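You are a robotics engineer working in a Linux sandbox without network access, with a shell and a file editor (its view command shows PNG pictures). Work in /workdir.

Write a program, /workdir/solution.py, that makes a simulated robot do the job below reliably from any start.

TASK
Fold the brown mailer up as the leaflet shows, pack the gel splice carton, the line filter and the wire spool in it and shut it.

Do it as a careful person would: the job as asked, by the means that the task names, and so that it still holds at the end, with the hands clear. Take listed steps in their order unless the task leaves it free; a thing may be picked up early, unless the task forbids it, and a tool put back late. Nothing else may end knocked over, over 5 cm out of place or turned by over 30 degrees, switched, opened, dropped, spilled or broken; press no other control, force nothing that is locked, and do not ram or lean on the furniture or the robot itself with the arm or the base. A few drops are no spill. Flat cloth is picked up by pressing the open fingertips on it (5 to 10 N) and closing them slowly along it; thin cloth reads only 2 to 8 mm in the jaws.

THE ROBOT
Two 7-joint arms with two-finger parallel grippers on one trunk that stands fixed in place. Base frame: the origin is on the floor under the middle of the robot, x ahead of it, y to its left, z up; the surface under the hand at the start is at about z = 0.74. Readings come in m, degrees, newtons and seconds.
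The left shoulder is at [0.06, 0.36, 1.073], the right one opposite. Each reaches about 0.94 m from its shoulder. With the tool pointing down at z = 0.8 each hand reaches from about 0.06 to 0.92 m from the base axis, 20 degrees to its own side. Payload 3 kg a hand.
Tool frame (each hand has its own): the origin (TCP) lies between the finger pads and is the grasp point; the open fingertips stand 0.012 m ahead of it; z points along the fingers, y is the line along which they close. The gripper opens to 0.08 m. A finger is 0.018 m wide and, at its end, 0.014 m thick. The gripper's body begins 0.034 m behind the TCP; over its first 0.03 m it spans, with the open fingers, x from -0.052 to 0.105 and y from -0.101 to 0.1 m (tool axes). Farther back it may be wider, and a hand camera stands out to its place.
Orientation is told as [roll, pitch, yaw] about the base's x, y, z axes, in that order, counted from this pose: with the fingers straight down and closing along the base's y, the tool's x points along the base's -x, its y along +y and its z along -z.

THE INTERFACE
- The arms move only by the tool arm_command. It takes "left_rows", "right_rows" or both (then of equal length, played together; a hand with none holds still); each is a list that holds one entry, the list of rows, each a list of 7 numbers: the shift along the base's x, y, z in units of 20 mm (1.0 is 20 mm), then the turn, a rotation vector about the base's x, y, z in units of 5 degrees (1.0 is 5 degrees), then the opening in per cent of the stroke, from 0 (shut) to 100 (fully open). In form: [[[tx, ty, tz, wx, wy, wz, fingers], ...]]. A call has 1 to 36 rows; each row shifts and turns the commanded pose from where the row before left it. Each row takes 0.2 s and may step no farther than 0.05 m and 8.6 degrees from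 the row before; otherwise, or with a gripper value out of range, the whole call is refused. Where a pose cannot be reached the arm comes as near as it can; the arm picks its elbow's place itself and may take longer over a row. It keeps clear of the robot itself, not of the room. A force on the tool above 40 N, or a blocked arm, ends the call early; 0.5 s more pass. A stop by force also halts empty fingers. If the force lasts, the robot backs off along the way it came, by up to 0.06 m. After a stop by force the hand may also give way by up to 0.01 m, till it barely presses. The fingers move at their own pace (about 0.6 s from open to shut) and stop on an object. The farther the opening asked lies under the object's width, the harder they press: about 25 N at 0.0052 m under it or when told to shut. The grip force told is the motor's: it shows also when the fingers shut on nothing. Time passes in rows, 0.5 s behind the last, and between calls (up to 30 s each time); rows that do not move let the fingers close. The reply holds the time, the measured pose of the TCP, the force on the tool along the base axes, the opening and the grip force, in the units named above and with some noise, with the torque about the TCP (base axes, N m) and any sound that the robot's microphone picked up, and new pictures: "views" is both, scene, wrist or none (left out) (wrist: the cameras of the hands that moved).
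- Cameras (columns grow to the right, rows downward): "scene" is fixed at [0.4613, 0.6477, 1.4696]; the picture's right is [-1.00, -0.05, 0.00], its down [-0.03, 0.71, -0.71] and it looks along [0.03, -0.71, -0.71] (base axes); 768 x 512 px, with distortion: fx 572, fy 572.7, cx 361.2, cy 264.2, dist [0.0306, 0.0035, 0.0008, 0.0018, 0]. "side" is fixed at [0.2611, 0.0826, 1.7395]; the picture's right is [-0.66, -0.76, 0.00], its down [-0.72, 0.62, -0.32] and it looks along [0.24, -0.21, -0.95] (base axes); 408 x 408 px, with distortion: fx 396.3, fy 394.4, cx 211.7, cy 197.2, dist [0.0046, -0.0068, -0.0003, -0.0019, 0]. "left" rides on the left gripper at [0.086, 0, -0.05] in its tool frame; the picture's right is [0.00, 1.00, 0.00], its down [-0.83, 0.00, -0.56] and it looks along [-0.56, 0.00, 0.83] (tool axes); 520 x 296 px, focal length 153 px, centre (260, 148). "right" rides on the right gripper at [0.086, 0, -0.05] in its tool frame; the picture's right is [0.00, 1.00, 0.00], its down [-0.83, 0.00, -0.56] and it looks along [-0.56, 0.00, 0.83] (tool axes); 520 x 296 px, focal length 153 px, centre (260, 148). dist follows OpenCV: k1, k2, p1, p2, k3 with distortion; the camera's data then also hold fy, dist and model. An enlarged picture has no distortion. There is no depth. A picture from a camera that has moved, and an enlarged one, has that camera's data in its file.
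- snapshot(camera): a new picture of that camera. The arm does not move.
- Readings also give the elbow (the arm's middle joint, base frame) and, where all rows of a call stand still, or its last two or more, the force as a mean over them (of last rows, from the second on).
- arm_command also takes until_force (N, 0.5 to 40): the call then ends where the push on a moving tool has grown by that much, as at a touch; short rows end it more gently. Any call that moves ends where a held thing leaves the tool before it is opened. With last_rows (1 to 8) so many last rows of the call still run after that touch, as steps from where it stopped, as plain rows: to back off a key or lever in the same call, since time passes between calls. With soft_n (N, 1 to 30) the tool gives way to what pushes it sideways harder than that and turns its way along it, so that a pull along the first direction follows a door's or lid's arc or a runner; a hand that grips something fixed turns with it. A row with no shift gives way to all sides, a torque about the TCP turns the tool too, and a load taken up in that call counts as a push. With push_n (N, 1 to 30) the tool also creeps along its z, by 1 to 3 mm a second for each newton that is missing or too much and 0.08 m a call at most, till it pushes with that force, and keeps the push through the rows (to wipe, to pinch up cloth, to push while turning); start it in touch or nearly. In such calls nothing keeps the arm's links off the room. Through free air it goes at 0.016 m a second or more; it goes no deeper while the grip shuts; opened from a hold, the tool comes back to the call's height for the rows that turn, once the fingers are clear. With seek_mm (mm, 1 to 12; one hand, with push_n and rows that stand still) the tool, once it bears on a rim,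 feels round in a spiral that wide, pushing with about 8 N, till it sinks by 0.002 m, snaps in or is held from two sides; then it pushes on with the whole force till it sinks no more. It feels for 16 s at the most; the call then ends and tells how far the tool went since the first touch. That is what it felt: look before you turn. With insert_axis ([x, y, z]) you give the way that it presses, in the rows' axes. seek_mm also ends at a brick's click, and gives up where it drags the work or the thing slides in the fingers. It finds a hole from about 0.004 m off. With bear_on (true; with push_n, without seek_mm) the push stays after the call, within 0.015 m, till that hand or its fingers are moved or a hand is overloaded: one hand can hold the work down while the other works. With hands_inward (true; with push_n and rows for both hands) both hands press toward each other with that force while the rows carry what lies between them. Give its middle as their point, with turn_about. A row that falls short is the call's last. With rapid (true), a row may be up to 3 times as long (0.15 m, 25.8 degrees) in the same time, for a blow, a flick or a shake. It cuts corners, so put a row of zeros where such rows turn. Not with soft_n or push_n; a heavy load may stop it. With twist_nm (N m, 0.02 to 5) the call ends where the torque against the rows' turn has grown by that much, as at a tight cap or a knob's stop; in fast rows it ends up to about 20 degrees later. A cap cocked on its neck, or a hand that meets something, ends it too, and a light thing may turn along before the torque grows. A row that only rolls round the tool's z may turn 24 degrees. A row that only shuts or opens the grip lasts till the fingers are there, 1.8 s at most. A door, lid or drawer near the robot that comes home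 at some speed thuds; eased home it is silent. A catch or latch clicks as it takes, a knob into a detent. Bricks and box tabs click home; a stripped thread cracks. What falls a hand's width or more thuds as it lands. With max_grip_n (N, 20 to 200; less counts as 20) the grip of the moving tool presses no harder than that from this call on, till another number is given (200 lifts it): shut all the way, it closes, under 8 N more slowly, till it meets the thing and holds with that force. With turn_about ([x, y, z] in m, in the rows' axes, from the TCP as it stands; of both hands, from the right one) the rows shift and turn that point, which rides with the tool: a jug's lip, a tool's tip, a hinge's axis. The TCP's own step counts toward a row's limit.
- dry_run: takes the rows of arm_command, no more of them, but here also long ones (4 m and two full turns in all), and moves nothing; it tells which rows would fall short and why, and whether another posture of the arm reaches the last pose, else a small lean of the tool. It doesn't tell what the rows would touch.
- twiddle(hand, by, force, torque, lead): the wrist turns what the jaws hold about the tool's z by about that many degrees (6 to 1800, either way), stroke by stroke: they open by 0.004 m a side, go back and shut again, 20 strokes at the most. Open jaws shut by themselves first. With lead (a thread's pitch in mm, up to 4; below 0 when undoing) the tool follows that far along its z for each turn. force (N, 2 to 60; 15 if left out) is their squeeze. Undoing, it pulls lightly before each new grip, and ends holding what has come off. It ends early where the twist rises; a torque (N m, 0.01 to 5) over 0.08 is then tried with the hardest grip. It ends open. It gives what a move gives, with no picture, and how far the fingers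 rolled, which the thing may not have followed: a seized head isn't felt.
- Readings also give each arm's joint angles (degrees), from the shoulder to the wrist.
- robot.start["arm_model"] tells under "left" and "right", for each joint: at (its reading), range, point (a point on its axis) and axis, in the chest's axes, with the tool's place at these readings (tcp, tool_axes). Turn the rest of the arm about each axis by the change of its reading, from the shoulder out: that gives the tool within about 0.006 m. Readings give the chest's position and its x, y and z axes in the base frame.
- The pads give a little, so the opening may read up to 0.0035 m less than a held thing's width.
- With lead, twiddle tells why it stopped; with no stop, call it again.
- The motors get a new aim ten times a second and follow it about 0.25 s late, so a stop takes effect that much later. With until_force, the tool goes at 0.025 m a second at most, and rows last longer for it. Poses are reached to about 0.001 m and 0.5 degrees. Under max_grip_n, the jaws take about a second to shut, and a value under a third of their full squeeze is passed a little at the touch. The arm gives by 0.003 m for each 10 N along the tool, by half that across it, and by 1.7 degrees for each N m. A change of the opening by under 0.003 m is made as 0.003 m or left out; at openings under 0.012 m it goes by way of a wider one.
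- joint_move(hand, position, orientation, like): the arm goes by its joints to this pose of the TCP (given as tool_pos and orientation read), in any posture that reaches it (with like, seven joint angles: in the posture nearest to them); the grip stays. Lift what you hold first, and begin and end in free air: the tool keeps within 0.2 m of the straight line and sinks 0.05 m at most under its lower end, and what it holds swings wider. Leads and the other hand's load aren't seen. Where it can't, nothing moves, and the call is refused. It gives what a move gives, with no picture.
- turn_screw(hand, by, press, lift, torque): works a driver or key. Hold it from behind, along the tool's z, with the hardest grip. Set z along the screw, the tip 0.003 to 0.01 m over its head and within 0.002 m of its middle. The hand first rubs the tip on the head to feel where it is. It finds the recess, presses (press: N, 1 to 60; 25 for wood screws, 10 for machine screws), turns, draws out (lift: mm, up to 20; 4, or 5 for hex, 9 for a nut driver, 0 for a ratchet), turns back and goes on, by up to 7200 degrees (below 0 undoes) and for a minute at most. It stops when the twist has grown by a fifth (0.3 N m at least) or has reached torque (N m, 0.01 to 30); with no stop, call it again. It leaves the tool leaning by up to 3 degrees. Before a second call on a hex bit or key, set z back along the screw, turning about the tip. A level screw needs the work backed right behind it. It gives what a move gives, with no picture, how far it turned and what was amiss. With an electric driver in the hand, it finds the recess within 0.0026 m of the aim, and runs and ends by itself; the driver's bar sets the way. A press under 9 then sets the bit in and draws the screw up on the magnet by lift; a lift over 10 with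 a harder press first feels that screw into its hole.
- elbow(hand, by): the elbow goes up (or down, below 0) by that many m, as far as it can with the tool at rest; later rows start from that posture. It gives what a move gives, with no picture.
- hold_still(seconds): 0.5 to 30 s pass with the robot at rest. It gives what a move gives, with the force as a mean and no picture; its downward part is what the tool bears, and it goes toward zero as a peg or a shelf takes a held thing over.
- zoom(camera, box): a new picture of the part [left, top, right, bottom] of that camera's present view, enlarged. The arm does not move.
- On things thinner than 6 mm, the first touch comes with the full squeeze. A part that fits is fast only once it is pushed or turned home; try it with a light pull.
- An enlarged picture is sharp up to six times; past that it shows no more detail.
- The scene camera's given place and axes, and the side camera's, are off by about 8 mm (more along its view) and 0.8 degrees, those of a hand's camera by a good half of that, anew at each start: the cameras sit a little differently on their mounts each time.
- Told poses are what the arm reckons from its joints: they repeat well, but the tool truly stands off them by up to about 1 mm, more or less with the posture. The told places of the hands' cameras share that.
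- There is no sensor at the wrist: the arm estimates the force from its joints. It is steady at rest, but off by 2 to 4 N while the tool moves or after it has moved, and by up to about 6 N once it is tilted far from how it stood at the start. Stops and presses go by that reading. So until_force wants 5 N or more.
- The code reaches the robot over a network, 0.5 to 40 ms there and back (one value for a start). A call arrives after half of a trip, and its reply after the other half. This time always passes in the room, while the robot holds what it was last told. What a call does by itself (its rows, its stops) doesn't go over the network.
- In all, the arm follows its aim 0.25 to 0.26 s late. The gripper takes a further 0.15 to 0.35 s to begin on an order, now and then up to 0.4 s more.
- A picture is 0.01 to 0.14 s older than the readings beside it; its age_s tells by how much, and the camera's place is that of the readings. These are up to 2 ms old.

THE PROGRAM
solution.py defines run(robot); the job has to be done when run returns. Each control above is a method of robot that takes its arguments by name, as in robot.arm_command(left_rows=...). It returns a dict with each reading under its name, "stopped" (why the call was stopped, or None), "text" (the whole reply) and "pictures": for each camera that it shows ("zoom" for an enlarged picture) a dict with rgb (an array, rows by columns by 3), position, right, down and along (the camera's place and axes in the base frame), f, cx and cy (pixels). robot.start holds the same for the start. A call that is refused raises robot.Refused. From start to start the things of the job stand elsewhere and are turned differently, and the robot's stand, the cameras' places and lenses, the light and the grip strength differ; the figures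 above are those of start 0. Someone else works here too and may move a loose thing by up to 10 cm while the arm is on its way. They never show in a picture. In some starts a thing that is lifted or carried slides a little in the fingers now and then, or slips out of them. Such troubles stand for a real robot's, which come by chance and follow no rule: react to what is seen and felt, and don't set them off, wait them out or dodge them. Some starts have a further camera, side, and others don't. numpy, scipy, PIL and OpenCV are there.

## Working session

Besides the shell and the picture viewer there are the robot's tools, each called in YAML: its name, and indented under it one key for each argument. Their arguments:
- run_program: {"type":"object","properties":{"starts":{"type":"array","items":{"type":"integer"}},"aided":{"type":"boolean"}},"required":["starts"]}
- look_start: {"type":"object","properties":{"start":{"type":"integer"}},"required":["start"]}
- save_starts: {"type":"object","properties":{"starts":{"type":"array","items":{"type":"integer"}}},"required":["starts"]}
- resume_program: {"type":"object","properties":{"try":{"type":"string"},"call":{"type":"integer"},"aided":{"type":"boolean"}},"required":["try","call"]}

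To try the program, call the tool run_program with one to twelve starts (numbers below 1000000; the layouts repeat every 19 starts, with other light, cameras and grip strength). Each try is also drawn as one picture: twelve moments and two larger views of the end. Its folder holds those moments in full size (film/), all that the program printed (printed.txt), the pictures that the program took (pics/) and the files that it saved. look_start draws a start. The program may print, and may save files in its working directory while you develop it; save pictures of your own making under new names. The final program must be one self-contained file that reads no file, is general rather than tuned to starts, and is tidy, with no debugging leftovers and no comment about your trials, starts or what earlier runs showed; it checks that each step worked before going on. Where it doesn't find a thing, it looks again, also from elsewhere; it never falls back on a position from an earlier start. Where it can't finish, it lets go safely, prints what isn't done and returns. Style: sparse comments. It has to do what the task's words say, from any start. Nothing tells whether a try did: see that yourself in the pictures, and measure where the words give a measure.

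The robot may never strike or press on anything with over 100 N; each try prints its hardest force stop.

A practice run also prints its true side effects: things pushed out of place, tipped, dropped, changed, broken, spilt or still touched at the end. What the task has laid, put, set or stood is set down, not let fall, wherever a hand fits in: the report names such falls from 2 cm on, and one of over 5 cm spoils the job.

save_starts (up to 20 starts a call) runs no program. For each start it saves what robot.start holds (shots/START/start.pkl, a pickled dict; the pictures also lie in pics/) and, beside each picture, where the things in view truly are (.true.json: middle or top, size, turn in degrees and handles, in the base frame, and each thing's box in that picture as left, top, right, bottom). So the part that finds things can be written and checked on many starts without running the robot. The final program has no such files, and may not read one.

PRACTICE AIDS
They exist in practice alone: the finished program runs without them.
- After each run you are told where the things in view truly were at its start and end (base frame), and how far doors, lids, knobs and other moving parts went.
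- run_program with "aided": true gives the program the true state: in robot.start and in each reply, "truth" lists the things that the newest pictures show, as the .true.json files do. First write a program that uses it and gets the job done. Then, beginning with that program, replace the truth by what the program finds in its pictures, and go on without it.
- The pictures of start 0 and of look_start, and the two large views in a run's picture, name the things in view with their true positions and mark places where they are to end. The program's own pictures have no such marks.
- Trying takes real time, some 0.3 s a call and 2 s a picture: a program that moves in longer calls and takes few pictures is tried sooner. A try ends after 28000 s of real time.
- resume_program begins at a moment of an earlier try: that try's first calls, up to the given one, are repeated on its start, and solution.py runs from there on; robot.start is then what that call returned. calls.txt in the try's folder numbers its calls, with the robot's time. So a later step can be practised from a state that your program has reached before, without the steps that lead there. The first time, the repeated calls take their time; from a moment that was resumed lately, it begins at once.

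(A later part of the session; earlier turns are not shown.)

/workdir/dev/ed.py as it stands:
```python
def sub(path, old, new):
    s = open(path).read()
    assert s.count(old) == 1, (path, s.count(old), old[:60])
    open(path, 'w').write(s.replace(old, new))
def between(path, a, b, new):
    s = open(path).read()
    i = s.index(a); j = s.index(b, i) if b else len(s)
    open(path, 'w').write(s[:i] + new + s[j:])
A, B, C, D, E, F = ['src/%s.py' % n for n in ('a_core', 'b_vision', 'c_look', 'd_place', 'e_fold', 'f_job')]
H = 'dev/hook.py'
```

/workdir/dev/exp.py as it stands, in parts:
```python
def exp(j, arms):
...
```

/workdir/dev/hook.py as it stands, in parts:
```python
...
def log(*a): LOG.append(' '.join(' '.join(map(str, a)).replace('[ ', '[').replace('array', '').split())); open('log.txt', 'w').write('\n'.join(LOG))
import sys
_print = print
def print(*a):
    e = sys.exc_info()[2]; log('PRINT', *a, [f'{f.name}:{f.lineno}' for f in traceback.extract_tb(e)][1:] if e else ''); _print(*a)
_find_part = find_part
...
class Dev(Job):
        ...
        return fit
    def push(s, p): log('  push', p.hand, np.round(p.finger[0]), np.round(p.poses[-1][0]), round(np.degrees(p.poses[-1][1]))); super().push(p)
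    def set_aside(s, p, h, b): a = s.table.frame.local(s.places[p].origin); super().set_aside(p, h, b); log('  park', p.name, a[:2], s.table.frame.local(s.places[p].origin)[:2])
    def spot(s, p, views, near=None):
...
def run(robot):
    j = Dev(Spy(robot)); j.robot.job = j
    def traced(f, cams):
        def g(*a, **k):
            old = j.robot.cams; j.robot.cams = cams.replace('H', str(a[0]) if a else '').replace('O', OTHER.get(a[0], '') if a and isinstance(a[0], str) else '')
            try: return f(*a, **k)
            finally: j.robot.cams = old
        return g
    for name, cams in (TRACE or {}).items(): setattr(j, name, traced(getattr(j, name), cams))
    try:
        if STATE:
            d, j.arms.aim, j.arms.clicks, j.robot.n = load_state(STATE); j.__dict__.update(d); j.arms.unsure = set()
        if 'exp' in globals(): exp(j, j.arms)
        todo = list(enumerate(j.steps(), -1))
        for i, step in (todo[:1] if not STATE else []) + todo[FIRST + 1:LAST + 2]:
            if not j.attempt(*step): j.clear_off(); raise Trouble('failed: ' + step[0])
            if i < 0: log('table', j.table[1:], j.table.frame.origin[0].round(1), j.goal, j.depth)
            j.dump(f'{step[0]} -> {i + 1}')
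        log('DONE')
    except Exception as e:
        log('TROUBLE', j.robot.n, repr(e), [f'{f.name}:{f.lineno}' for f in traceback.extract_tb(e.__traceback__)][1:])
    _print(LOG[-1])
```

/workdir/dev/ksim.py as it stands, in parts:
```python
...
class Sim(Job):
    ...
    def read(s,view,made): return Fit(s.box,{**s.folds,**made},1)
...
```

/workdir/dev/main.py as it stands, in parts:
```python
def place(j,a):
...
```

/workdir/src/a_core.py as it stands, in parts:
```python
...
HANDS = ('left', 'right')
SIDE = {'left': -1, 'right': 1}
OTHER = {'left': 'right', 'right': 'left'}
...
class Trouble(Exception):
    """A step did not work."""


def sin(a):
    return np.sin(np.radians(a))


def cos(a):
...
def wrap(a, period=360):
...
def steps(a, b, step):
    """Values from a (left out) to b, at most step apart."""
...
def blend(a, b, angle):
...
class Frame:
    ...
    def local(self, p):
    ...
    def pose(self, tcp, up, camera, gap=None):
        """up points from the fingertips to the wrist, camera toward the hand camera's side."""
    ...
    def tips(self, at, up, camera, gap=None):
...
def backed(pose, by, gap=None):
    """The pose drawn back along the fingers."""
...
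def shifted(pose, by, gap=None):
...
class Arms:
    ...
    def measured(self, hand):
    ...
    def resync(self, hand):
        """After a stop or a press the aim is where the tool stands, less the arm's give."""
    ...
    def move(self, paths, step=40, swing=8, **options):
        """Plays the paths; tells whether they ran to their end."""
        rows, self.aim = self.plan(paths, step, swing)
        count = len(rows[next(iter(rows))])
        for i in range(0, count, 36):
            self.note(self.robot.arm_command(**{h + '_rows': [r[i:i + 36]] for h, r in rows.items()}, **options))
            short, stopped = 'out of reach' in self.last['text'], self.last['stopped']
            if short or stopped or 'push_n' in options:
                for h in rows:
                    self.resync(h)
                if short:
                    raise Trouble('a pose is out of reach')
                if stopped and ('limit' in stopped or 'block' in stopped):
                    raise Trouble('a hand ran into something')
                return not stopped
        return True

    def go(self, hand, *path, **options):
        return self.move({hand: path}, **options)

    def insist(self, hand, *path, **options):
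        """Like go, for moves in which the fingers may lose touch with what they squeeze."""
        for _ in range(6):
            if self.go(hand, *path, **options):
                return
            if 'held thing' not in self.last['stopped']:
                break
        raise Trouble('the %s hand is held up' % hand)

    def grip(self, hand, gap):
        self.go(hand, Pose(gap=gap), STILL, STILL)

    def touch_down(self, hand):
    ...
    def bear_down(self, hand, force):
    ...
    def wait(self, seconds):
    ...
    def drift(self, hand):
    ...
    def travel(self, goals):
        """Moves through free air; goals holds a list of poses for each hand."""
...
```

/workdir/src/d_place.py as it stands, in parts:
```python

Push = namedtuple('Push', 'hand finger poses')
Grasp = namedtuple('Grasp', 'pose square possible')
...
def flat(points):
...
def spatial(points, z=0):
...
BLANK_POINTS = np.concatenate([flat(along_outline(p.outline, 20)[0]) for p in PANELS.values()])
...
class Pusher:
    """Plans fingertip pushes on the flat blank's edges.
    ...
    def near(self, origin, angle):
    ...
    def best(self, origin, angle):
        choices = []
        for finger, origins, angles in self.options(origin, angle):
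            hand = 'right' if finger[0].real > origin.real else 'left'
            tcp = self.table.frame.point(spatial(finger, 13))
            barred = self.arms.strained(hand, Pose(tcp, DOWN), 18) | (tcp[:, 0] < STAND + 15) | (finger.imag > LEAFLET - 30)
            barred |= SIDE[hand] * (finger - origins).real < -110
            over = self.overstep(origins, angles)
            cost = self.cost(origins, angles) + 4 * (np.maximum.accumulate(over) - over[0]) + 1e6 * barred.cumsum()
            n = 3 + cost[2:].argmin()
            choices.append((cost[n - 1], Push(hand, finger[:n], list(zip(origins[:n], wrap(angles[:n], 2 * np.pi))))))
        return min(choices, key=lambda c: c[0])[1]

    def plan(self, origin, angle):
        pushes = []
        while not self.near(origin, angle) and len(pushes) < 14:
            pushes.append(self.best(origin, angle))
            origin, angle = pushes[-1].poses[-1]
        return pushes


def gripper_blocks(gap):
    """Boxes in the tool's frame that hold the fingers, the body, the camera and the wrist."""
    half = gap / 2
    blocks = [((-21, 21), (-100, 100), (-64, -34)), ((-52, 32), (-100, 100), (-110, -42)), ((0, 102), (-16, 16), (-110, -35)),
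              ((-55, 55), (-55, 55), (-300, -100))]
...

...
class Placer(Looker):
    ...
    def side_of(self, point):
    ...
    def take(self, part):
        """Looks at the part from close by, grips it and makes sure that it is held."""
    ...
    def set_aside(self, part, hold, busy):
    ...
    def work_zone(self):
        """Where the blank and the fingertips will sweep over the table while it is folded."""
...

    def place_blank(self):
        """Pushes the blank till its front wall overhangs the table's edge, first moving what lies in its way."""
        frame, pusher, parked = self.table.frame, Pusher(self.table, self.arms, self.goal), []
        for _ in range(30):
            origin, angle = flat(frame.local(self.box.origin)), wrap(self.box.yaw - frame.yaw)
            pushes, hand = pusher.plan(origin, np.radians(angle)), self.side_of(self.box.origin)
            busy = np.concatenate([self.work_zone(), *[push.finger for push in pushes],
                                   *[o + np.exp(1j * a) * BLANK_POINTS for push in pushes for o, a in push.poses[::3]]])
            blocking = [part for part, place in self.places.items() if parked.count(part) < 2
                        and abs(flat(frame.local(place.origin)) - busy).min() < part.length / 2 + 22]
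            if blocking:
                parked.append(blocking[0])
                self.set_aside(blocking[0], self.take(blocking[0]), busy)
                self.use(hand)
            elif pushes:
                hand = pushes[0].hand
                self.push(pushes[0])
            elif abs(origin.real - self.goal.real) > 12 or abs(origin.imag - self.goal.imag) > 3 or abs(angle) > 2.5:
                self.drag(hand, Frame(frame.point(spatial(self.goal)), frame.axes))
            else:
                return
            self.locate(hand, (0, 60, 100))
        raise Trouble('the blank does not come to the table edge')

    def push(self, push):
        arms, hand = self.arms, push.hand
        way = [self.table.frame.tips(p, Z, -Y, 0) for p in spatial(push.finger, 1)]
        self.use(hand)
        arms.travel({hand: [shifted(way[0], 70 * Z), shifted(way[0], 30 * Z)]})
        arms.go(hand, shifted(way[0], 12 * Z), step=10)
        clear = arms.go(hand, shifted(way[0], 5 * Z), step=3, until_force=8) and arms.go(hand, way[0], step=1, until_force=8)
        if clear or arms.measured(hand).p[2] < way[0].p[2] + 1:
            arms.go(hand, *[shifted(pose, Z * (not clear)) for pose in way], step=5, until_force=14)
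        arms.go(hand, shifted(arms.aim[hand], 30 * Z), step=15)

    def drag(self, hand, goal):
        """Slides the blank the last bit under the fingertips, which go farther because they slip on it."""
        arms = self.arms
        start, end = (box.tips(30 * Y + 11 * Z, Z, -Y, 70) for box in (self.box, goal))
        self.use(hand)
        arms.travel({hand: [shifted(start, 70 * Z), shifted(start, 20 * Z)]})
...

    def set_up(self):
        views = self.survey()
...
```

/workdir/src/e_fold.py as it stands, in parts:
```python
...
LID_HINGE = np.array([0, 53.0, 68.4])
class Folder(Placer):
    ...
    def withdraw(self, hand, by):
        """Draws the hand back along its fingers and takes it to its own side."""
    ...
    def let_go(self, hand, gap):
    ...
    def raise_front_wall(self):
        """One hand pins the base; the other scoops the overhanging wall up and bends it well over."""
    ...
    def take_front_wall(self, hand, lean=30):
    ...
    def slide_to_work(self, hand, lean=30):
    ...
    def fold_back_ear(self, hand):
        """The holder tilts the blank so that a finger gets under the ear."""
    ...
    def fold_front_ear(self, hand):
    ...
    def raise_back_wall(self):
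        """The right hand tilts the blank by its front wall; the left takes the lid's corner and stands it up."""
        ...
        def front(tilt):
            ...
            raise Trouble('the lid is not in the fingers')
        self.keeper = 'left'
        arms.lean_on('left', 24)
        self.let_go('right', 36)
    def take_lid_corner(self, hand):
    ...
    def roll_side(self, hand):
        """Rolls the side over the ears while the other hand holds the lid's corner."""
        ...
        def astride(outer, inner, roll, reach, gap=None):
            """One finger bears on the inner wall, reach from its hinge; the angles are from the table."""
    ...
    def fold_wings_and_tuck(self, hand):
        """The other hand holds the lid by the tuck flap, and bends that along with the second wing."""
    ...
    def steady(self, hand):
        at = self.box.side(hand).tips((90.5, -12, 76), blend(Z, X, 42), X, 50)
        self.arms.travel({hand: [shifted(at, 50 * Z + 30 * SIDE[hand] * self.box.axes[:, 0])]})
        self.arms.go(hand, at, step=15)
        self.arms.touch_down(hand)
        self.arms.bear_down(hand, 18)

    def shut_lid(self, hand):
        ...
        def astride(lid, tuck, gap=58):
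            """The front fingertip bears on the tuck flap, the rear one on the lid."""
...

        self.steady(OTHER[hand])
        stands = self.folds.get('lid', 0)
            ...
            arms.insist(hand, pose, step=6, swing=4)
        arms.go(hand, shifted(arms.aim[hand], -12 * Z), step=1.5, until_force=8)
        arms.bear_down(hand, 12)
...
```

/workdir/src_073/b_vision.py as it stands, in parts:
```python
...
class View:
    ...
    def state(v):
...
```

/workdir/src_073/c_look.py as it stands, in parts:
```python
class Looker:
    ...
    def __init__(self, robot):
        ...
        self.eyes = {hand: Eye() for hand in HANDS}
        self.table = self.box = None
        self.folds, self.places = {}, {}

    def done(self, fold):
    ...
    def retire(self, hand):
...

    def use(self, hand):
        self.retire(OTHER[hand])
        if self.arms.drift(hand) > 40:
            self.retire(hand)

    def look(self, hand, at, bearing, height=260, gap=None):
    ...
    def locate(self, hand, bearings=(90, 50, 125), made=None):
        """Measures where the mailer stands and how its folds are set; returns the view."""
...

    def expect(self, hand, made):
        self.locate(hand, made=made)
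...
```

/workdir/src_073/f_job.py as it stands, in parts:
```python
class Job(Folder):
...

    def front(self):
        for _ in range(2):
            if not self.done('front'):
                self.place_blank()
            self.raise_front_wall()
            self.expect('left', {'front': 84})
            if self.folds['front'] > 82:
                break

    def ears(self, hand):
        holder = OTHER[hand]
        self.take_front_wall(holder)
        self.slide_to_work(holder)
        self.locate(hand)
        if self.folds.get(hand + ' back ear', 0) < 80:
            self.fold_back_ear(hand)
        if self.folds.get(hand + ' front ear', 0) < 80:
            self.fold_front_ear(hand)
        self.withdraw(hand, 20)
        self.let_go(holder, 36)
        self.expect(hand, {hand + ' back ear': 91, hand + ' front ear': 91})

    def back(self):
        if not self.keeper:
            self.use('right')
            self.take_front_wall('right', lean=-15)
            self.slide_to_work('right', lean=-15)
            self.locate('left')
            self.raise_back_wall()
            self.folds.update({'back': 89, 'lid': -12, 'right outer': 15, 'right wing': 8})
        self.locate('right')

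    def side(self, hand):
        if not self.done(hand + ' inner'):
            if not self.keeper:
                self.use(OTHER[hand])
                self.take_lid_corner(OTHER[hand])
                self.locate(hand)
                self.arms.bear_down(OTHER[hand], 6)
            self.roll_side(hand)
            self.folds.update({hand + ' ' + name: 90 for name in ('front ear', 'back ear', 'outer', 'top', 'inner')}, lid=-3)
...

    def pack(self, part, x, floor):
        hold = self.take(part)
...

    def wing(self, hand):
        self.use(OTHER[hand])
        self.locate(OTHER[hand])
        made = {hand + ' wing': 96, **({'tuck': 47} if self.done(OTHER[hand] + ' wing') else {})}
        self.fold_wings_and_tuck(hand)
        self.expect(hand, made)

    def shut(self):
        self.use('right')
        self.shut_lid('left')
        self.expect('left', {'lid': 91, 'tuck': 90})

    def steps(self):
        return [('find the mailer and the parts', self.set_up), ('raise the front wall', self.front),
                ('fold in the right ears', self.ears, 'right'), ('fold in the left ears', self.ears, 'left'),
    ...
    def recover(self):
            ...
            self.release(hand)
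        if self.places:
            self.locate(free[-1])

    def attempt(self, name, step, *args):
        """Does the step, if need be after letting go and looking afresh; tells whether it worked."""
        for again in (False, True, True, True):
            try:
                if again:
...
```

```bash
cd /workdir; python3 - <<'EOF'
exec(open('dev/ed.py').read())
sub(D, "Push = namedtuple('Push', 'hand finger poses')", "Push = namedtuple('Push', 'fingers lean poses')")
sub(D, "Push(hand, finger[:n], list(", "Push({hand: finger[:n]}, 0, list(")
between(D, "    def plan(self, origin, angle):", "def gripper_blocks", '''    def square_up(self, origin, angle):
        """Two fingertips, one behind each side wall, leave the blank in line with them."""
        outward = origin.imag < self.goal.imag
        way, fingers = 1j if outward else -1j, {}
        for hand, s in SIDE.items():
            finger = origin + np.exp(1j * angle) * (190 * s - 47 * way) - 9 * way
            end = finger.real + 1j * self.goal.imag - 56 * way
            fingers[hand] = end - way * np.linspace(12 + max(0, ((end - finger) / way).real), 0, 10)
        return Push(fingers, 25 * outward, [(origin.real + 1j * self.goal.imag, 0)])

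    def plan(self, origin, angle, slack):
        pushes = []
        while not self.near(origin, angle) and len(pushes) < 14:
            pushes.append(self.best(origin, angle))
            origin, angle = pushes[-1].poses[-1]
        if max(abs(origin.imag - self.goal.imag), 70 * abs(angle)) > slack:
            pushes.append(self.square_up(origin, angle))
        return pushes


''')
between(D, "    def place_blank(self):", "    def set_up(self):", '''    def place_blank(self):
        """Pushes the blank till its front wall overhangs the table's edge, first moving what lies in its way."""
        frame, pusher, parked, slack = self.table.frame, Pusher(self.table, self.arms, self.goal), [], 3
        for _ in range(30):
            pushes = pusher.plan(flat(frame.local(self.box.origin)), np.radians(wrap(self.box.yaw - frame.yaw)), slack)
            busy = np.concatenate([self.work_zone(), *[way for push in pushes for way in push.fingers.values()],
                                   *[o + np.exp(1j * a) * BLANK_POINTS for push in pushes for o, a in push.poses[::3]]])
            blocking = [part for part, place in self.places.items() if parked.count(part) < 2
                        and abs(flat(frame.local(place.origin)) - busy).min() < part.length / 2 + 22]
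            hand = self.side_of(self.box.origin)
            if blocking:
                parked.append(blocking[0])
                self.set_aside(blocking[0], self.take(blocking[0]), busy)
            elif pushes:
                self.push(pushes[0])
                hand = next(iter(pushes[0].fingers))
                slack += 0.5 * (len(pushes[0].fingers) > 1)
            else:
                return
            self.use(hand)
            self.locate(hand, (0, 60, 100))
        raise Trouble('the blank does not come to the table edge')

    def feel_table(self, hand, pose):
        """How far above the pose the fingertip meets something; 0 beyond the table's edge."""
        arms = self.arms
        arms.go(hand, shifted(pose, 12 * Z), step=10)
        if arms.go(hand, *[shifted(pose, z * Z) for z in range(5, -4, -1)], step=3, until_force=8):
            return 0
        arms.aim[hand] = arms.measured(hand)._replace(gap=0)
        return (arms.aim[hand].p - pose.p)[2]

    def push(self, push):
        """The fingertips keep just clear of the table, on which they would jam."""
        arms, up, ahead = self.arms, blend(Z, Y, push.lean), blend(Y, -Z, push.lean)
        ways = {hand: [self.table.frame.tips(p + 9 * (Y - ahead), up, -Y, 0) for p in spatial(way)] for hand, way in push.fingers.items()}
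        self.use(*ways)
        arms.travel({hand: [shifted(way[0], 70 * Z), shifted(way[0], 30 * Z)] for hand, way in ways.items()})
        floor = {hand: self.feel_table(hand, way[0]) for hand, way in ways.items()}
        if max(floor.values()) < 2:
            with suppress(Trouble):
                arms.move({hand: [shifted(pose, (floor[hand] + 1.4) * Z) for pose in way] for hand, way in ways.items()}, step=5, until_force=14)
        arms.move({hand: [shifted(arms.aim[hand], 30 * Z)] for hand in ways}, step=15)

''')
sub(C, '''    def use(self, hand):
        self.retire(OTHER[hand])
        if self.arms.drift(hand) > 40:
            self.retire(hand)
''', '''    def use(self, *hands):
        for hand in sorted(HANDS, key=hands.count):
            if hand not in hands or self.arms.drift(hand) > 40:
                self.retire(hand)
''')
sub(H, "log('  push', p.hand, np.round(p.finger[0]),", "log('  push', {h: np.round(w[0]) for h, w in p.fingers.items()},")
sub(H, "    def set_aside(s, p, h, b):", "    def feel_table(s, h, p): z = super().feel_table(h, p); log('   floor', h, round(z, 1)); return z\n    def set_aside(s, p, h, b):")
EOF
cat dev/ksim.py | cut -c1-260; dev/lg 75 start45 | sed -n '/pack the wire/,$p' | cut -c1-200;  dev/lg 75 start39 | sed -n '/pack the wire/,$p' | cut -c1-200; dev/lg 75 start41 | sed -n '/raise the front wall ->/,/left ears/p' | cut -c1-200
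```

```text
import sys, glob, traceback, os
os.environ['OMP_NUM_THREADS']='1'; os.environ['OPENBLAS_NUM_THREADS']='1'
exec(open('/workdir/dev/kin.py').read())
for f in sorted(glob.glob('/workdir/src/[b-f]_*.py')): exec(open(f).read())
sys.path.insert(0,'/workdir/dev'); from layouts import layout
TAB={0:(-332,412,286),1:(-332,404,235),2:(-332,412,387),3:(-380,364,287),4:(-332,412,336),5:(-388,356,335),6:(-332,412,286),7:(-436,308,336),8:(-388,356,336),9:(-332,404,237),10:(-436,308,285),11:(-284,460,235),12:(-332,412,335),13:(-332,412,237),14:(-332,404,
class Kin:
    class Refused(Exception): pass
    def __init__(s, i):
        st=pickle.load(open(f'/workdir/shots/{i%19}/start.pkl','rb'))
        s.q={h:np.array(st[h+'_joint angles']) for h in HANDS}; s.aim={h:fk(h,s.q[h])[0] for h in HANDS}; s.gap={h:80 for h in HANDS}
        s.start=s.reply(); s.rec={}; s.step=''; s.rows=0; s.jm=0; s.trace=[]
    def reply(s,text='',stopped=None):
        o={'text':text,'stopped':stopped}
        for h in HANDS:
            p=s.aim[h]; o.update({h+'_tool_pos':p.p/1000,h+'_orientation':Rotation.from_matrix(p.R@DOWN).as_euler('xyz',degrees=True),h+'_width':(s.gap[h]+2.7)/1000,h+'_contact_force':[0,0,0],h+'_joint angles':list(s.q[h])})
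        return o
    def hold_still(s,**k): return s.reply()
    def check(s,h):
        q=s.q[h]; m=np.minimum(q-LIM[:,0],LIM[:,1]-q); p,J,P=fk(h,q); m[3]*=2
        err=np.linalg.norm(p.p-s.aim[h].p)+np.linalg.norm(rotvec(p.R@s.aim[h].R.T))
        v=m.min()-(err if err>1 else 0); k=(s.step,h)
        if v<s.rec.get(k,(999,))[0]: s.rec[k]=(v,m.argmin()+1,q.round().astype(int),[f.name for f in traceback.extract_stack()][5:-3])
        if hasattr(s,'edge'):
            z=p.R[:,2]; x=p.R[:,0]; y=p.R[:,1]; balls=[(p.p-d*z,r) for d,r in ((0,25),(100,45),(160,50),(207,55),(260,50))]+[(P[4],60),((P[4]+p.p-207*z)/2,55),(p.p+86*x-55*z,22),(p.p+80*y-60*z,30),(p.p-80*y-60*z,30)]
            a=np.array([s.edge+436,740.]); d=np.array([193,265.]); c=min((np.linalg.norm(b[[0,2]]-a-d*np.clip((b[[0,2]]-a)@d/(d@d),0,1))-r,n) for n,(b,r) in enumerate(balls) if abs(b[1]-s.mid)<290+r) if abs(p.p[1]-s.mid)<290 else (999,0)
            if c[0]<s.leaf.get(k,(999,))[0]: s.leaf[k]=(c[0],c[1],p.p.round(),[f.name for f in traceback.extract_stack()][5:-3])
        s.trace.append((s.step,h,q.copy(),P[3],s.aim[h]))
    def arm_command(s,**k):
        for h in HANDS:
            for r in (k.get(h+'_rows') or [[]])[0]:
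                s.gap[h]=r[6]*.8; s.rows+=1
                if not any(r[:6]): continue
                s.aim[h]=Pose(s.aim[h].p+20*np.array(r[:3]),turn(5*np.array(r[3:6]))@s.aim[h].R)
                s.q[h]=ik(h,s.q[h],s.aim[h],it=3); s.check(h)
        return s.reply('click' if 'push_n' in k else '')
    def joint_move(s,hand,position,orientation,like):
        pose=Pose(1000*np.array(position),Rotation.from_euler('xyz',orientation,degrees=True).as_matrix()@DOWN); q=np.array(like,float); a=fk(hand,q)[0]
        for t in np.linspace(.1,1,10): q=ik(hand,q,Pose(a.p+t*(pose.p-a.p),turn(t*rotvec(pose.R@a.R.T))@a.R),it=2)
        for _ in range(25): q=ik(hand,q,pose,bias=lambda q:0.5*(np.array(like)-q),it=2)
        s.q[hand]=q; s.aim[hand]=pose; s.jm+=1; s.check(hand); return s.reply()
Arms.touch_down=lambda s,h: None
Arms.bear_down=lambda s,h,f: None
class Sim(Job):
    def view(s,h): return None
    def survey(s):
        l,r,e=TAB[s.i%19]; s.table=Table(Frame.on_table(e,0,-90),l,r); T=layout(s.i%19); m=T['brown mailer']
        s.box=Frame.on_table(*np.array(m['centre'][:2])*1000,m['yaw'])
        s.arms.travel({h:[Frame.on_table(500,0,-90).side(h).pose((180,0,440),blend(Z,Y,15),-Y,80)] for h in HANDS})
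        for h in HANDS:
            s.arms.travel({OTHER[h]:[s.rest(OTHER[h])]}); [s.look(h,s.box.point(BLANK_MIDDLE),b) for b in (-20,100)]
        for p in PARTS: t=T[p.name]; g=np.random.default_rng([s.i,PARTS.index(p)]); d=g.uniform(-60,60,3)*(s.i>18); c=np.array(t['centre'][:2])*1000+d[:2]; s.places[p]=Frame.on_table(max(c[0],e+40),c[1],t['yaw']+3*d[2])
    def spot(s,*a): return True
    def read(s,view,made): return Fit(s.box,{**s.folds,**made},1)
    def sees_inside(s,p,h): s.locate(h); return True
    def push(s,p):
        super().push(p); o,a=p.poses[-1]; s.box=Frame.on_table(*s.table.frame.point(spatial(np.array(o)))[:2],s.table.frame.yaw+np.degrees(a))
def sim(i,J=Sim):
    r=Kin(i); j=J(r); j.i=i; r.edge=TAB[i%19][2]; r.leaf={}; r.mid=-(TAB[i%19][0]+TAB[i%19][1])/2+40
    for name,f,*a in j.steps():
        r.step=name
        try: f(*a)
        except Trouble as t: print(i,name,t)
    return r
def one(i):
    r=sim(i); return i,{**r.rec,**{('LEAF',*k):(v[0],*v[1:]) for k,v in r.leaf.items()}},r.rows,r.jm
if __name__=='__main__':
    from multiprocessing import Pool
    thr=float(sys.argv[1]); res=Pool(2).map(one,[int(a) for a in sys.argv[2:]] or range(19))
    for k in dict.fromkeys(k for _,rec,_,_ in res for k in rec):
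        v=sorted(((rec[k],i) for i,rec,_,_ in res if k in rec),key=lambda x:x[0][0])
        if v[0][0][0]<thr: print(k, ' '.join('%d:j%d=%.0f'%(i,x[1],x[0]) for x,i in v[:6] if x[0]<thr), v[0][0][2], '/'.join(v[0][0][3][-4:]))
    print('rows',[r[2] for r in res],'joint moves',[r[3] for r in res])
## 372 pack the wire spool -> 9 t638
374 seen [-25.3 94.9] 0.6 a0.99 m716 err [0.7 -0.8] -0.3 front=90 back=88/89 lid=-0/-2 RW=0/0 g[22 4 11]1 l[-25 1 12]-1 w[22 -4 28]80
393 seen [-25.5 94.4] -0.0 a0.98 m548 err [0.5 -1.3] -1.0 front=90/90 back=90 lid=-1/-1 RW=95/93 g[23 4 11]2 l[-24 2 12]-0 w[23 -3 28]82
## 394 fold in the right wing -> 10 t684
396 seen [-25.5 94.6] -0.1 a0.99 m532 err [0.5 -1.1] -1.1 front=90/90 back=90 lid=-1/-1 RW=94/93 g[23 4 11]2 l[-24 2 12]0 w[23 -3 28]82
joint_move 419 right [-9.0, -28.3, 22.6, 159.8, 14.4, 47.6, -43.9] [7.3, -26.3, 5.2, 159.9, 3.3, 46.3, -35.4]
421 seen [-25.7 99.7] 0.6 a1.00 m209 err [0.3 -1. ] -0.4 front=90/90 back=91 lid=1/2 RW=94/93 LW=95/93 tuck=44/45 g[22 3 11]1 l[-25 -1 12]-1 w[22 -5 28]81
## 422 fold in the left wing -> 11 t743
   ! 427 row 8 (right hand): the force on the tool changed by as much as
   ! 438 row 1 (right hand): the force on the tool passed its limit at 4
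PRINT shut the lid: a hand ran into something ['shut:1431', 'shut_lid:1356', 'insist:185', 'go:180', 'move:175']
   ! 447 row 10 (right hand): the force on the tool changed by as much a
   ! 461 row 4 (left hand): the force on the tool changed by as much as 
476 seen [-32.7 109.5] 4.4 a1.00 m0 err [0.1 -1.2] 0.5 front=92/91 back=92/91 lid=53/53 RW=93/93 LW=95/93 tuck=52/51 g[24 1 11]1 l[-24 -1 12]-0 w[23 -6 28]81
PRINT shut the lid: the lid fold does not hold ['shut:1432', 'expect:745']
   ! 480 row 9 (right hand): the force on the tool changed by as much as
   ! 488 row 23 (right hand): the force on the tool passed its limit at 
PRINT shut the lid: a hand ran into something ['shut:1431', 'shut_lid:1354', 'go:180', 'move:175']
   ! 497 row 10 (right hand): the force on the tool changed by as much a
   ! 511 row 5 (left hand): the force on the tool changed by as much as 
joint_move 525 right [-9.3, -24.6, 23.7, 156.9, 13.4, 46.3, -41.6] [7.8, -23.0, 5.7, 157.3, 3.1, 45.4, -34.1]
527 seen [-39.8 118.8] 2.7 a1.00 m0 err [1.1 -1. ] -0.2 front=92/91 back=91/91 lid=54/54 RW=93/92 LW=95/93 tuck=49/49 g[24 2 11]0 l[-25 -1 12]-1 w[24 -5 28]80
PRINT shut the lid: the lid fold does not hold ['shut:1432', 'expect:745']
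TROUBLE 528 Trouble('failed: shut the lid') []
## 331 pack the wire spool -> 9 t578
333 seen [ 9.1 140.1] 0.6 a0.98 m728 err [0.5 -0.3] -0.6 front=90 back=88/89 lid=1/-1 RW=-1/-1 g[22 3 11]1 l[-26 1 12]-0 w[22 -6 28]-50
353 seen [ 9.1 140.3] -0.4 a0.99 m570 err [0.4 -1. ] -0.5 front=90/90 back=90 lid=-2/-2 RW=96/92 g[22 4 11]2 l[-26 2 12]2 w[24 -4 28]-49
## 354 fold in the right wing -> 10 t625
356 seen [10. 140.] -0.4 a0.99 m580 err [1.4 -1.4] -0.5 front=90/90 back=90 lid=-2/-2 RW=95/92 g[21 5 11]2 l[-27 2 12]2 w[23 -3 28]-49
377 seen [ 8.4 147.7] 0.3 a0.97 m251 err [0.8 -0.6] 0.2 front=91/90 back=91 lid=1/2 RW=95/92 LW=94/100 tuck=43/45 g[22 3 11]1 l[-26 1 12]-0 w[24 -4 28]-50
## 378 fold in the left wing -> 11 t678
   ! 382 row 6 (right hand): the force on the tool changed by as much as
   ! 389 row 6 (left hand): the held thing left the tool; the commanded 
   ! 394 row 4 (left hand): the force on the tool changed by as much as 
410 seen [ 6.1 141.3] 0.1 a1.00 m0 err [1.5 -1.1] -0.0 front=92 back=91/91 lid=53/53 RW=95/92 LW=94/99 tuck=56/55 g[22 4 11]1 l[-27 1 12]1 w[24 -4 28]-49
PRINT shut the lid: the lid fold does not hold ['shut:1432', 'expect:745']
   ! 414 row 10 (right hand): the force on the tool changed by as much a
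   ! 425 row 5 (left hand): the force on the tool changed by as much as 
439 seen [ 2.6 145.1] -1.1 a0.98 m0 err [1. -1.2] -0.3 front=91/90 back=91/91 lid=81/92 RW=95 LW=94/99 tuck=90/88 g[23 4 11]0 l[-26 1 12]0 w[24 -3 28]-50
## 440 shut the lid -> 12 t799
DONE
## 137 raise the front wall -> 1 t268
144 seen [-24.5 150. ] 0.3 a0.96 m846 err [0.4 1.3] 0.3 front=85/85
165 seen [-24. 152.6] 0.9 a0.96 m1133 err [0.9 2. ] -0.1 front=83/83 RFE=92/94
PRINT fold in the right ears: the right back ear fold does not hold ['ears:1388', 'expect:745']
168 seen [-24.1 152.3] 0.9 a0.96 m1151 err [0.8 1.7] -0.1 front=83/83
174 seen [-25.6 149.9] 0.3 a0.98 m893 err [0.3 1.2] 0.4 front=83/83
joint_move 185 right [19.1, -24.0, -7.6, 158.2, -4.1, 45.7, -30.1] [8.0, -24.3, 4.2, 158.4, 2.6, 46.1, -34.9]
191 seen [-26.2 150.2] 0.7 a0.96 m1004 err [-0.2 1.5] 0.7 front=85/85 RFE=92/94 RBE=91/89
## 192 fold in the right ears -> 2 t370
198 seen [-25.4 152.8] -0.4 a0.95 m3336 err [-0.5 2.1] -0.4 front=85/85
joint_move 218 right [-9.7, -25.8, 22.6, 158.0, 13.4, 46.6, -43.2] [7.1, -24.1, 5.0, 158.2, 2.8, 45.6, -35.3]
220 seen [-24.7 155.8] -0.8 a0.95 m3638 err [0.2 2.2] 0.2 front=84/83 LBE=91/90 LFE=92/96
## 221 fold in the left ears -> 3 t426
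```

```bash
cd /workdir; cat > dev/exp.py <<'EOF'

def exp(j, arms):
    go = arms.go
    def split(hand, *path, **o):
        if o.get('swing') == 3 and len(path) > 3:
            for p in path: r = go(hand, p, **o)
            return r
        return go(hand, *path, **o)
    arms.go = split
    SHOW[:] = ['lid', 'tuck']
    j.use('right')
    j.robot.cams = 'left right'
    try: j.shut_lid('left')
    finally: j.robot.cams = None
    j.expect('left', {'lid': 91, 'tuck': 90})
    raise Trouble('end')
EOF
EXP=1 dev/mk 11 11 75 422 45
```

```text
(no output)
```

resume_program:
  try: "075_start45"
  call: 422
  aided: true

```text
start 45: the program ran to its end; ended at 781 s after 70 calls; force stops 4, the hardest at 40 N; side effects: mailer lid is still touched; mailer right side is still touched; picture: runs/079_start45/film.png
truly, at the start (base frame, m): brown mailer middle [0.491, 0.126, 0.741], turned -83.0 degrees; gel splice carton middle [0.482, -0.224, 0.748], turned 7.0 degrees; brown mailer inside top [0.495, 0.127, 0.743], turned -83.0 degrees; line filter middle [0.631, -0.098, 0.749], turned 33.0 degrees; wire spool middle [0.671, 0.369, 0.748], turned -129.0 degrees; brown mailer right inner wall middle [0.515, -0.067, 0.741], turned to -0.0 degrees (shut 90.0, open 0.0); brown mailer right wall top middle [0.51, -0.031, 0.741], turned to -0.0 degrees (shut 90.0, open 0.0); brown mailer right outer wall middle [0.506, 0.005, 0.741], turned to -0.0 degrees (shut 90.0, open 0.0); brown mailer right back ear middle [0.587, 0.03, 0.741], turned to 0.0 degrees (shut 90.0, open 0.0); brown mailer left inner wall middle [0.467, 0.32, 0.741], turned to -0.0 degrees (shut 90.0, open 0.0); brown mailer left back ear middle [0.56, 0.243,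 0.741], turned to 0.0 degrees (shut 90.0, open 0.0); brown mailer left wall top middle [0.471, 0.284, 0.741], turned to -0.0 degrees (shut 90.0, open 0.0); brown mailer left lid wing middle [0.645, 0.248, 0.741], turned to 0.0 degrees (shut 90.0, open 0.0); brown mailer right front ear middle [0.421, 0.009, 0.741], turned to -0.0 degrees (shut 90.0, open 0.0); brown mailer left outer wall middle [0.476, 0.247, 0.741], turned to -0.0 degrees (shut 90.0, open 0.0); brown mailer right lid wing middle [0.67, 0.046, 0.741], turned to 0.0 degrees (shut 90.0, open 0.0)
truly, at the end (base frame, m): brown mailer middle [0.431, 0.03, 0.741], turned -87.0 degrees; gel splice carton middle [0.433, 0.007, 0.751], turned 4.0 degrees; brown mailer inside top [0.435, 0.03, 0.743], turned -87.0 degrees; line filter middle [0.429, 0.054, 0.752], turned 2.0 degrees; brown mailer right wall top middle [0.435, -0.055, 0.808], turned to 93.1 degrees (shut 90.0, open 0.0); brown mailer right lid wing middle [0.429, -0.046, 0.804], turned to 92.7 degrees (shut 90.0, open 0.0); brown mailer lid middle [0.434, 0.03, 0.827], turned to 67.5 degrees (shut 90.0, open 0.0); brown mailer tuck flap middle [0.385, 0.028, 0.815], turned to 105.4 degrees (shut 90.0, open 0.0); brown mailer right outer wall middle [0.435, -0.058, 0.775], turned to 89.8 degrees (shut 90.0, open 0.0); brown mailer right inner wall middle [0.435, -0.051, 0.775], turned to 86.2 degrees (shut 90.0, open 0.0); brown mailer right front ear middle [0.406, -0.056, 0.774], turned to 89.9 degrees (shut 90.0, open 0.0); brown mailer right back ear middle [0.463, -0.054, 0.773], turned to 89.5 degrees (shut 90.0, open 0.0); brown mailer front wall middle [0.379, 0.028, 0.775], turned to 89.5 degrees (shut 90.0, open 0.0); brown mailer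 left lid wing middle [0.422, 0.106, 0.804], turned to 92.8 degrees (shut 90.0, open 0.0); brown mailer left wall top middle [0.427, 0.115, 0.808], turned to 91.4 degrees (shut 90.0, open 0.0); brown mailer back wall middle [0.482, 0.032, 0.775], turned to 91.1 degrees (shut 90.0, open 0.0)
truly, parts that move: brown mailer right inner wall turns from 90 (shut) to 0 (open) degrees: -0 at the start, -0 to 99.3 on the way, 86.2 at the end; brown mailer right wall top turns from 90 (shut) to 0 (open) degrees: -0 at the start, -0 to 95.7 on the way, 93.1 at the end; brown mailer right outer wall turns from 90 (shut) to 0 (open) degrees: -0 at the start, -0 to 90.4 on the way, 89.8 at the end; brown mailer right back ear turns from 90 (shut) to 0 (open) degrees: 0 at the start, 0 to 154.8 on the way, 89.5 at the end; brown mailer left inner wall turns from 90 (shut) to 0 (open) degrees: -0 at the start, -0 to 108.4 on the way, 87.3 at the end; brown mailer left back ear turns from 90 (shut) to 0 (open) degrees: 0 at the start, 0 to 155.5 on the way, 89.5 at the end; brown mailer left wall top turns from 90 (shut) to 0 (open) degrees: -0 at the start, -0 to 98.2 on the way, 91.4 at the end; brown mailer left lid wing turns from 90 (shut) to 0 (open) degrees: 0 at the start, -0.5 to 161.6 on the way, 92.8 at the end
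TROUBLE 492 Trouble('a hand ran into something') ['exp:1609', 'shut_lid:1363', 'insist:185', 'split:1604', 'go:180', 'move:175']
```

```bash
cd /workdir; dev/lg 79 | cut -c1-260
```

```text
runs/079_start45
.426 l[-309 -15 239] w44.1/0 F[2 1 0] r[128 -12 135] w50.0/0 F[1 1 -1] box [0 1 1] 0.4 t0 front=90 back=91 tuck=45 LW=93 RW=93 RT=93 RI=86 lid@[-1 50 118] tuck@[-1 26 188]
.429 l[-309 -16 239] w44.1/0 F[2 1 -1] r[99 -13 85] w50.0/0 F[1 2 0] box [0 1 1] 0.4 t0 front=90 back=91 tuck=45 LW=93 RW=93 RT=93 RI=86 lid@[-1 50 118] tuck@[-1 26 188]
   ! 430 row 10 (right hand): the force on the tool changed by as much a
.432 l[-309 -16 239] w44.1/0 F[2 1 -1] r[99 -12 76] w50.0/0 F[2 1 0] box [0 1 1] 0.4 t0 front=90 back=91 tuck=45 LW=93 RW=93 RT=93 RI=86 lid@[-1 50 118] tuck@[-1 26 188]
.435 l[-309 -16 239] w44.1/0 F[2 1 -1] r[99 -12 76] w49.7/0 F[2 -1 5] box [0 1 1] 0.4 t0 front=90 back=91 tuck=45 LW=93 RW=93 RT=93 RI=86 lid@[-1 50 118] tuck@[-1 26 188]
.438 l[-309 -16 239] w44.1/0 F[2 1 -1] r[99 -12 75] w50.0/0 F[2 -1 9] box [0 1 1] 0.4 t0 front=90 back=91 tuck=45 LW=93 RW=93 RT=93 RI=86 lid@[-1 50 118] tuck@[-1 26 188]
.441 l[-309 -16 239] w44.1/0 F[2 0 -1] r[99 -11 75] w50.0/0 F[3 -2 12] box [0 1 1] 0.4 t0 front=90 back=91 tuck=45 LW=93 RW=93 RT=93 RI=86 lid@[-1 50 118] tuck@[-1 26 188]
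.444 l[-309 -16 239] w44.1/0 F[2 1 -1] r[99 -11 75] w50.0/0 F[4 -1 15] box [0 1 1] 0.4 t0 front=90 back=91 tuck=45 LW=93 RW=93 RT=93 RI=86 lid@[-1 50 118] tuck@[-1 26 188]
.447 l[-309 -16 239] w44.1/0 F[2 1 -1] r[99 -11 75] w50.0/0 F[4 -1 15] box [0 1 1] 0.4 t0 front=90 back=91 tuck=45 LW=93 RW=93 RT=93 RI=86 lid@[-1 50 118] tuck@[-1 26 188]
.450 l[-309 -16 239] w44.1/0 F[2 1 -1] r[100 -11 74] w50.0/0 F[4 -1 16] box [-1 1 1] 0.4 t0 front=90 back=91 tuck=45 LW=93 RW=93 RT=93 RI=86 lid@[-1 50 118] tuck@[-1 26 188]
.453 l[-309 -16 239] w44.1/0 F[2 1 -1] r[100 -11 74] w50.0/0 F[4 -1 18] box [-1 1 1] 0.4 t0 front=90 back=91 tuck=45 LW=93 RW=93 RT=93 RI=86 lid@[-1 50 118] tuck@[-1 26 188]
.456 l[ 2 85 195] w58.1/0 F[1 1 -1] r[100 -11 74] w50.0/0 F[4 -1 17] box [-1 1 1] 0.4 t0 front=90 back=91 tuck=45 LW=93 RW=93 RT=93 RI=86 lid@[-1 50 118] tuck@[-1 26 188]
.459 l[ 1 50 176] w58.1/0 F[2 1 1] r[100 -11 74] w50.0/0 F[4 -1 17] box [-1 1 1] 0.4 t0 front=90 back=91 tuck=45 LW=93 RW=93 RT=93 RI=86 lid@[-1 50 118] tuck@[-1 26 188]
.462 l[ 1 30 170] w58.4/1 F[2 2 2] r[100 -11 74] w50.0/0 F[4 -1 17] box [-1 1 1] 0.4 t0 front=90 back=91 lid=9 tuck=55 LW=93 RW=93 RT=93 RI=86 lid@[-1 43 118] tuck@[-1 6 179]
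.465 l[ 1 11 162] w58.4/0 F[2 3 2] r[100 -11 74] w50.0/0 F[4 -1 16] box [-1 1 1] 0.4 t0 front=90 back=91 lid=18 tuck=66 LW=93 RW=93 RT=93 RI=86 lid@[-1 35 116] tuck@[-1 -12 165]
.468 l[ 1 -3 148] w58.4/1 F[1 1 4] r[100 -11 74] w50.0/0 F[5 -1 17] box [-1 1 1] 0.4 t0 front=90 lid=28 tuck=76 LW=93 LT=92 RW=93 RT=93 RI=86 lid@[-1 27 112] tuck@[-2 -27 147]
.471 l[ 1 -11 134] w58.4/1 F[1 -1 5] r[100 -11 74] w50.0/1 F[4 0 16] box [-1 1 1] 0.4 t0 front=90 lid=36 tuck=87 LW=93 LT=92 RW=93 RT=93 RI=86 lid@[-1 21 108] tuck@[-2 -34 130]
.474 l[ 1 -8 122] w56.3/2 F[1 0 5] r[100 -11 74] w50.0/0 F[4 0 16] box [-1 1 1] 0.4 t0 front=90 lid=40 tuck=104 LW=93 LT=92 RW=93 RT=93 RI=86 lid@[-1 18 106] tuck@[-2 -32 118]
.477 l[ 1 -2 112] w57.4/2 F[2 -1 5] r[100 -11 73] w49.7/0 F[5 0 16] box [-1 1 1] 0.4 t0 front=90 back=91 lid=44 tuck=117 LW=93 RW=93 RT=93 RI=86 lid@[-1 16 104] tuck@[-2 -28 111]
.480 l[ 1 -5 104] w57.0/2 F[0 -1 6] r[100 -11 73] w50.0/0 F[5 1 15] box [-1 1 1] 0.4 t0 front=90 back=91 lid=50 tuck=121 LW=93 RW=93 RT=93 RI=86 lid@[-1 13 100] tuck@[-2 -30 101]
.483 l[1 -9 97] w57.7/3 F[0 3 3] r[100 -11 73] w50.0/0 F[5 0 16] box [-1 1 1] 0.4 t0 front=90 back=91 lid=56 tuck=119 LW=93 RW=93 RT=93 RI=86 lid@[-1 9 95] tuck@[-2 -34 92]
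.486 l[ 1 -16 94] w57.7/3 F[0 2 4] r[100 -11 73] w50.0/0 F[5 0 15] box [-1 1 1] 0.4 t0 front=90 back=91 lid=61 tuck=114 LW=93 RW=93 RT=93 RI=86 lid@[-1 7 92] tuck@[-2 -39 86]
.489 l[ 0 -23 104] w70.3/1 F[2 4 2] r[100 -11 72] w50.0/0 F[5 1 13] box [-3 -2 2] 2.4 t0 front=90 lid=62 tuck=107 LW=93 LT=92 RW=93 RT=93 RI=86 lid@[-4 3 91] tuck@[-2 -46 83]
   ! 490 row 1 (right hand): the force on the tool passed its limit at 4
.492 l[ 1 -27 102] w78.0/0 F[2 1 2] r[100 -12 72] w50.0/0 F[1 1 1] box [-4 -3 1] 2.4 t0 front=90 lid=68 tuck=105 LW=93 LT=91 RW=93 RT=93 RI=86 lid@[-4 0 87] tuck@[-3 -49 75]
TROUBLE 492 Trouble('a hand ran into something') ['exp:1609', 'shut_lid:1363', 'insist:185', 'split:1604', 'go:180', 'move:175']
```

```bash
cd /workdir; python3 - <<'EOF'
exec(open('dev/ed.py').read())
sub(A, '''    """A step did not work."""

''', '''    """A step did not work."""


class Jolt(Trouble):
    """A move was cut short by a force on the hand that held still."""

''')
between(A, "            short, stopped = 'out of reach'", "    def go(self", '''            short, stopped = 'out of reach' in self.last['text'], self.last['stopped'] or ''
            overloaded = 'limit' in stopped or 'block' in stopped
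            if short or stopped or 'push_n' in options:
                for h in HANDS if overloaded else rows:
                    self.resync(h)
                if short:
                    raise Trouble('a pose is out of reach')
                if overloaded:
                    raise (Trouble if any(h + ' hand' in stopped for h in rows) else Jolt)('a hand ran into something')
                return not stopped
        return True

''')
between(A, "    def insist(self", "    def grip(self", '''    def insist(self, hand, *path, **options):
        """Like go, but goes on when the fingers lose touch with what they squeeze or the other hand is jolted."""
        for _ in range(6):
            with suppress(Jolt):
                if self.go(hand, *path, **options):
                    return
                if 'held thing' not in self.last['stopped']:
                    break
        raise Trouble('the %s hand is held up' % hand)

''')
sub(E, "tips((90.5, -12, 76)", "tips((88.5, -12, 78)")
sub(E, '''        self.arms.touch_down(hand)
        self.arms.bear_down(hand, 18)
''', '''        self.arms.touch_down(hand)
''')
between(E, "        self.steady(OTHER[hand])", "        arms.go(hand, shifted(arms.aim[hand], -12 * Z)", '''        # A lid that already leans is lifted by the tuck flap, so that this clears the front wall.
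        stands = self.folds.get('lid', 0)
        tucking = ((0, 46), (10, 55), (20, 65), (30, 75), (38, 87), (42, 102), (45, 116), (53, 120), (60, 118), (64, 111))
        way = [astride(max(lid, stands - 0.3 * max(0, tuck - 70)), tuck) for lid, tuck in tucking if stands < 64]
        way += [on_lid(*state) for state in ((66, -12, 61), (68, -7, 65), (70, -2, 69), (73, 3, 73), (76, 8), (81, 12), (87, 12))
                if state[0] > min(stands, 80)]
        self.steady(OTHER[hand])
        arms.travel({hand: [shifted(backed(way[0], 40), 40 * Z), backed(way[0], 40)]})
        for pose in way:
            arms.bear_down(OTHER[hand], 16)
            arms.insist(hand, pose, step=5, swing=3)
''')
sub(E, '''        self.keeper = 'left'
''', '''        self.keeper, self.under_way = 'left', {}
        self.folds.update({'back': 89, 'lid': -12, 'right outer': 15, 'right wing': 8})
''')
sub(C, '''        self.table = self.box = None
        self.folds, self.places = {}, {}
''', '''        self.table = self.box = self.goal = None
        self.folds, self.under_way, self.places = {}, {}, {}
''')
between(C, "    def expect(self", "    def sees_inside", '''    def expect(self, hand):
        self.locate(hand, made=self.under_way)
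        for name, angle in self.under_way.items():
            if self.folds.get(name, 0) < angle - 12:
                raise Trouble('the %s fold does not hold' % name)

''')
between(F, "    def front(self):", "    def pack(self", '''    def front(self):
        self.under_way = {'front': 84}
        for _ in range(2):
            if not self.done('front'):
                self.place_blank()
            self.raise_front_wall()
            self.expect('left')
            if self.folds['front'] > 82:
                break

    def ears(self, hand):
        holder = OTHER[hand]
        self.take_front_wall(holder)
        self.slide_to_work(holder)
        self.locate(hand)
        self.under_way = {hand + ' back ear': 91, hand + ' front ear': 91}
        if self.folds.get(hand + ' back ear', 0) < 80:
            self.fold_back_ear(hand)
        if self.folds.get(hand + ' front ear', 0) < 80:
            self.fold_front_ear(hand)
        self.withdraw(hand, 20)
        self.let_go(holder, 36)
        self.expect(hand)

    def back(self):
        if not self.keeper:
            self.use('right')
            self.take_front_wall('right', lean=-15)
            self.slide_to_work('right', lean=-15)
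            self.locate('left')
            self.under_way = {'back': 55}
            self.raise_back_wall()
        self.locate('right')

    def side(self, hand):
        rolled = {hand + ' ' + name: 90 for name in ('outer', 'top', 'inner')}
        if any(self.folds.get(name, 0) < 80 for name in rolled):
            if not self.keeper:
                self.use(OTHER[hand])
                self.take_lid_corner(OTHER[hand])
                self.locate(hand)
                self.arms.bear_down(OTHER[hand], 6)
            self.under_way = rolled
            self.roll_side(hand)
        self.folds.update({**rolled, hand + ' front ear': 90, hand + ' back ear': 90, 'lid': -3})
        if self.keeper:
            self.keeper = None
            self.let_go(OTHER[hand], 50)
        self.locate(hand)

''')
between(F, "    def wing(self", "    def steps(self", '''    def wing(self, hand):
        self.use(OTHER[hand])
        self.locate(OTHER[hand])
        self.under_way = {hand + ' wing': 96, **({'tuck': 47} if self.done(OTHER[hand] + ' wing') else {})}
        self.fold_wings_and_tuck(hand)
        self.expect(hand)

    def shut(self):
        self.use('right')
        self.under_way = {'lid': 91, 'tuck': 90}
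        self.shut_lid('left')
        self.expect('left')

''')
sub(F, '''        if self.places:
            self.locate(free[-1])
''', '''        if self.goal is not None:
            self.locate(free[-1], made=self.under_way)
''')
sub(F, '''        for again in (False, True, True, True):
''', '''        self.under_way = {}
        for again in (False, True, True, True):
''')
EOF
cat > dev/exp.py <<'EOF'

def exp(j, arms):
    SHOW[:] = ['lid', 'tuck']
    j.use('right')
    j.under_way = {'lid': 91, 'tuck': 90}
    # a failing shut: press the lid with the tuck outside
    box, hinge = j.box.side('left'), LID_HINGE - 1.5 * Y
    def on_lid(lid, lean, gap=0):
        touch = hinge + 60 * blend(Z, -Y, lid) + 1.5 * blend(Y, Z, lid)
        return box.tips(touch, blend(Z, Y, lean), X, gap)
    j.steady('right'); arms.bear_down('right', 16)
    arms.travel({'left': [shifted(on_lid(-8, 50), 120 * Z), on_lid(-8, 50)]})
    for l, lean in ((10, 50), (30, 40), (50, 25), (70, 10), (84, 0)):
        arms.insist('left', on_lid(l, lean), step=6, swing=4)
    arms.go('left', shifted(arms.aim['left'], -12 * Z), step=1.5, until_force=8); arms.wait(10)
    arms.go('left', backed(arms.aim['left'], 120), step=10)
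    j.recover()
    j.use('right')
    j.robot.cams = 'left right'
    try: j.shut_lid('left')
    finally: j.robot.cams = None
    j.expect('left')
    raise Trouble('end')
EOF
python3 - <<'EOF'
exec(open('/workdir/dev/ed.py').read())
sub(H, "j.__dict__.update(d); j.arms.unsure = set()", "j.__dict__.update(d); j.arms.unsure = set(); j.under_way = {}")
EOF
EXP=1 dev/mk 11 11 75 422 45
```

```text
(no output)
```

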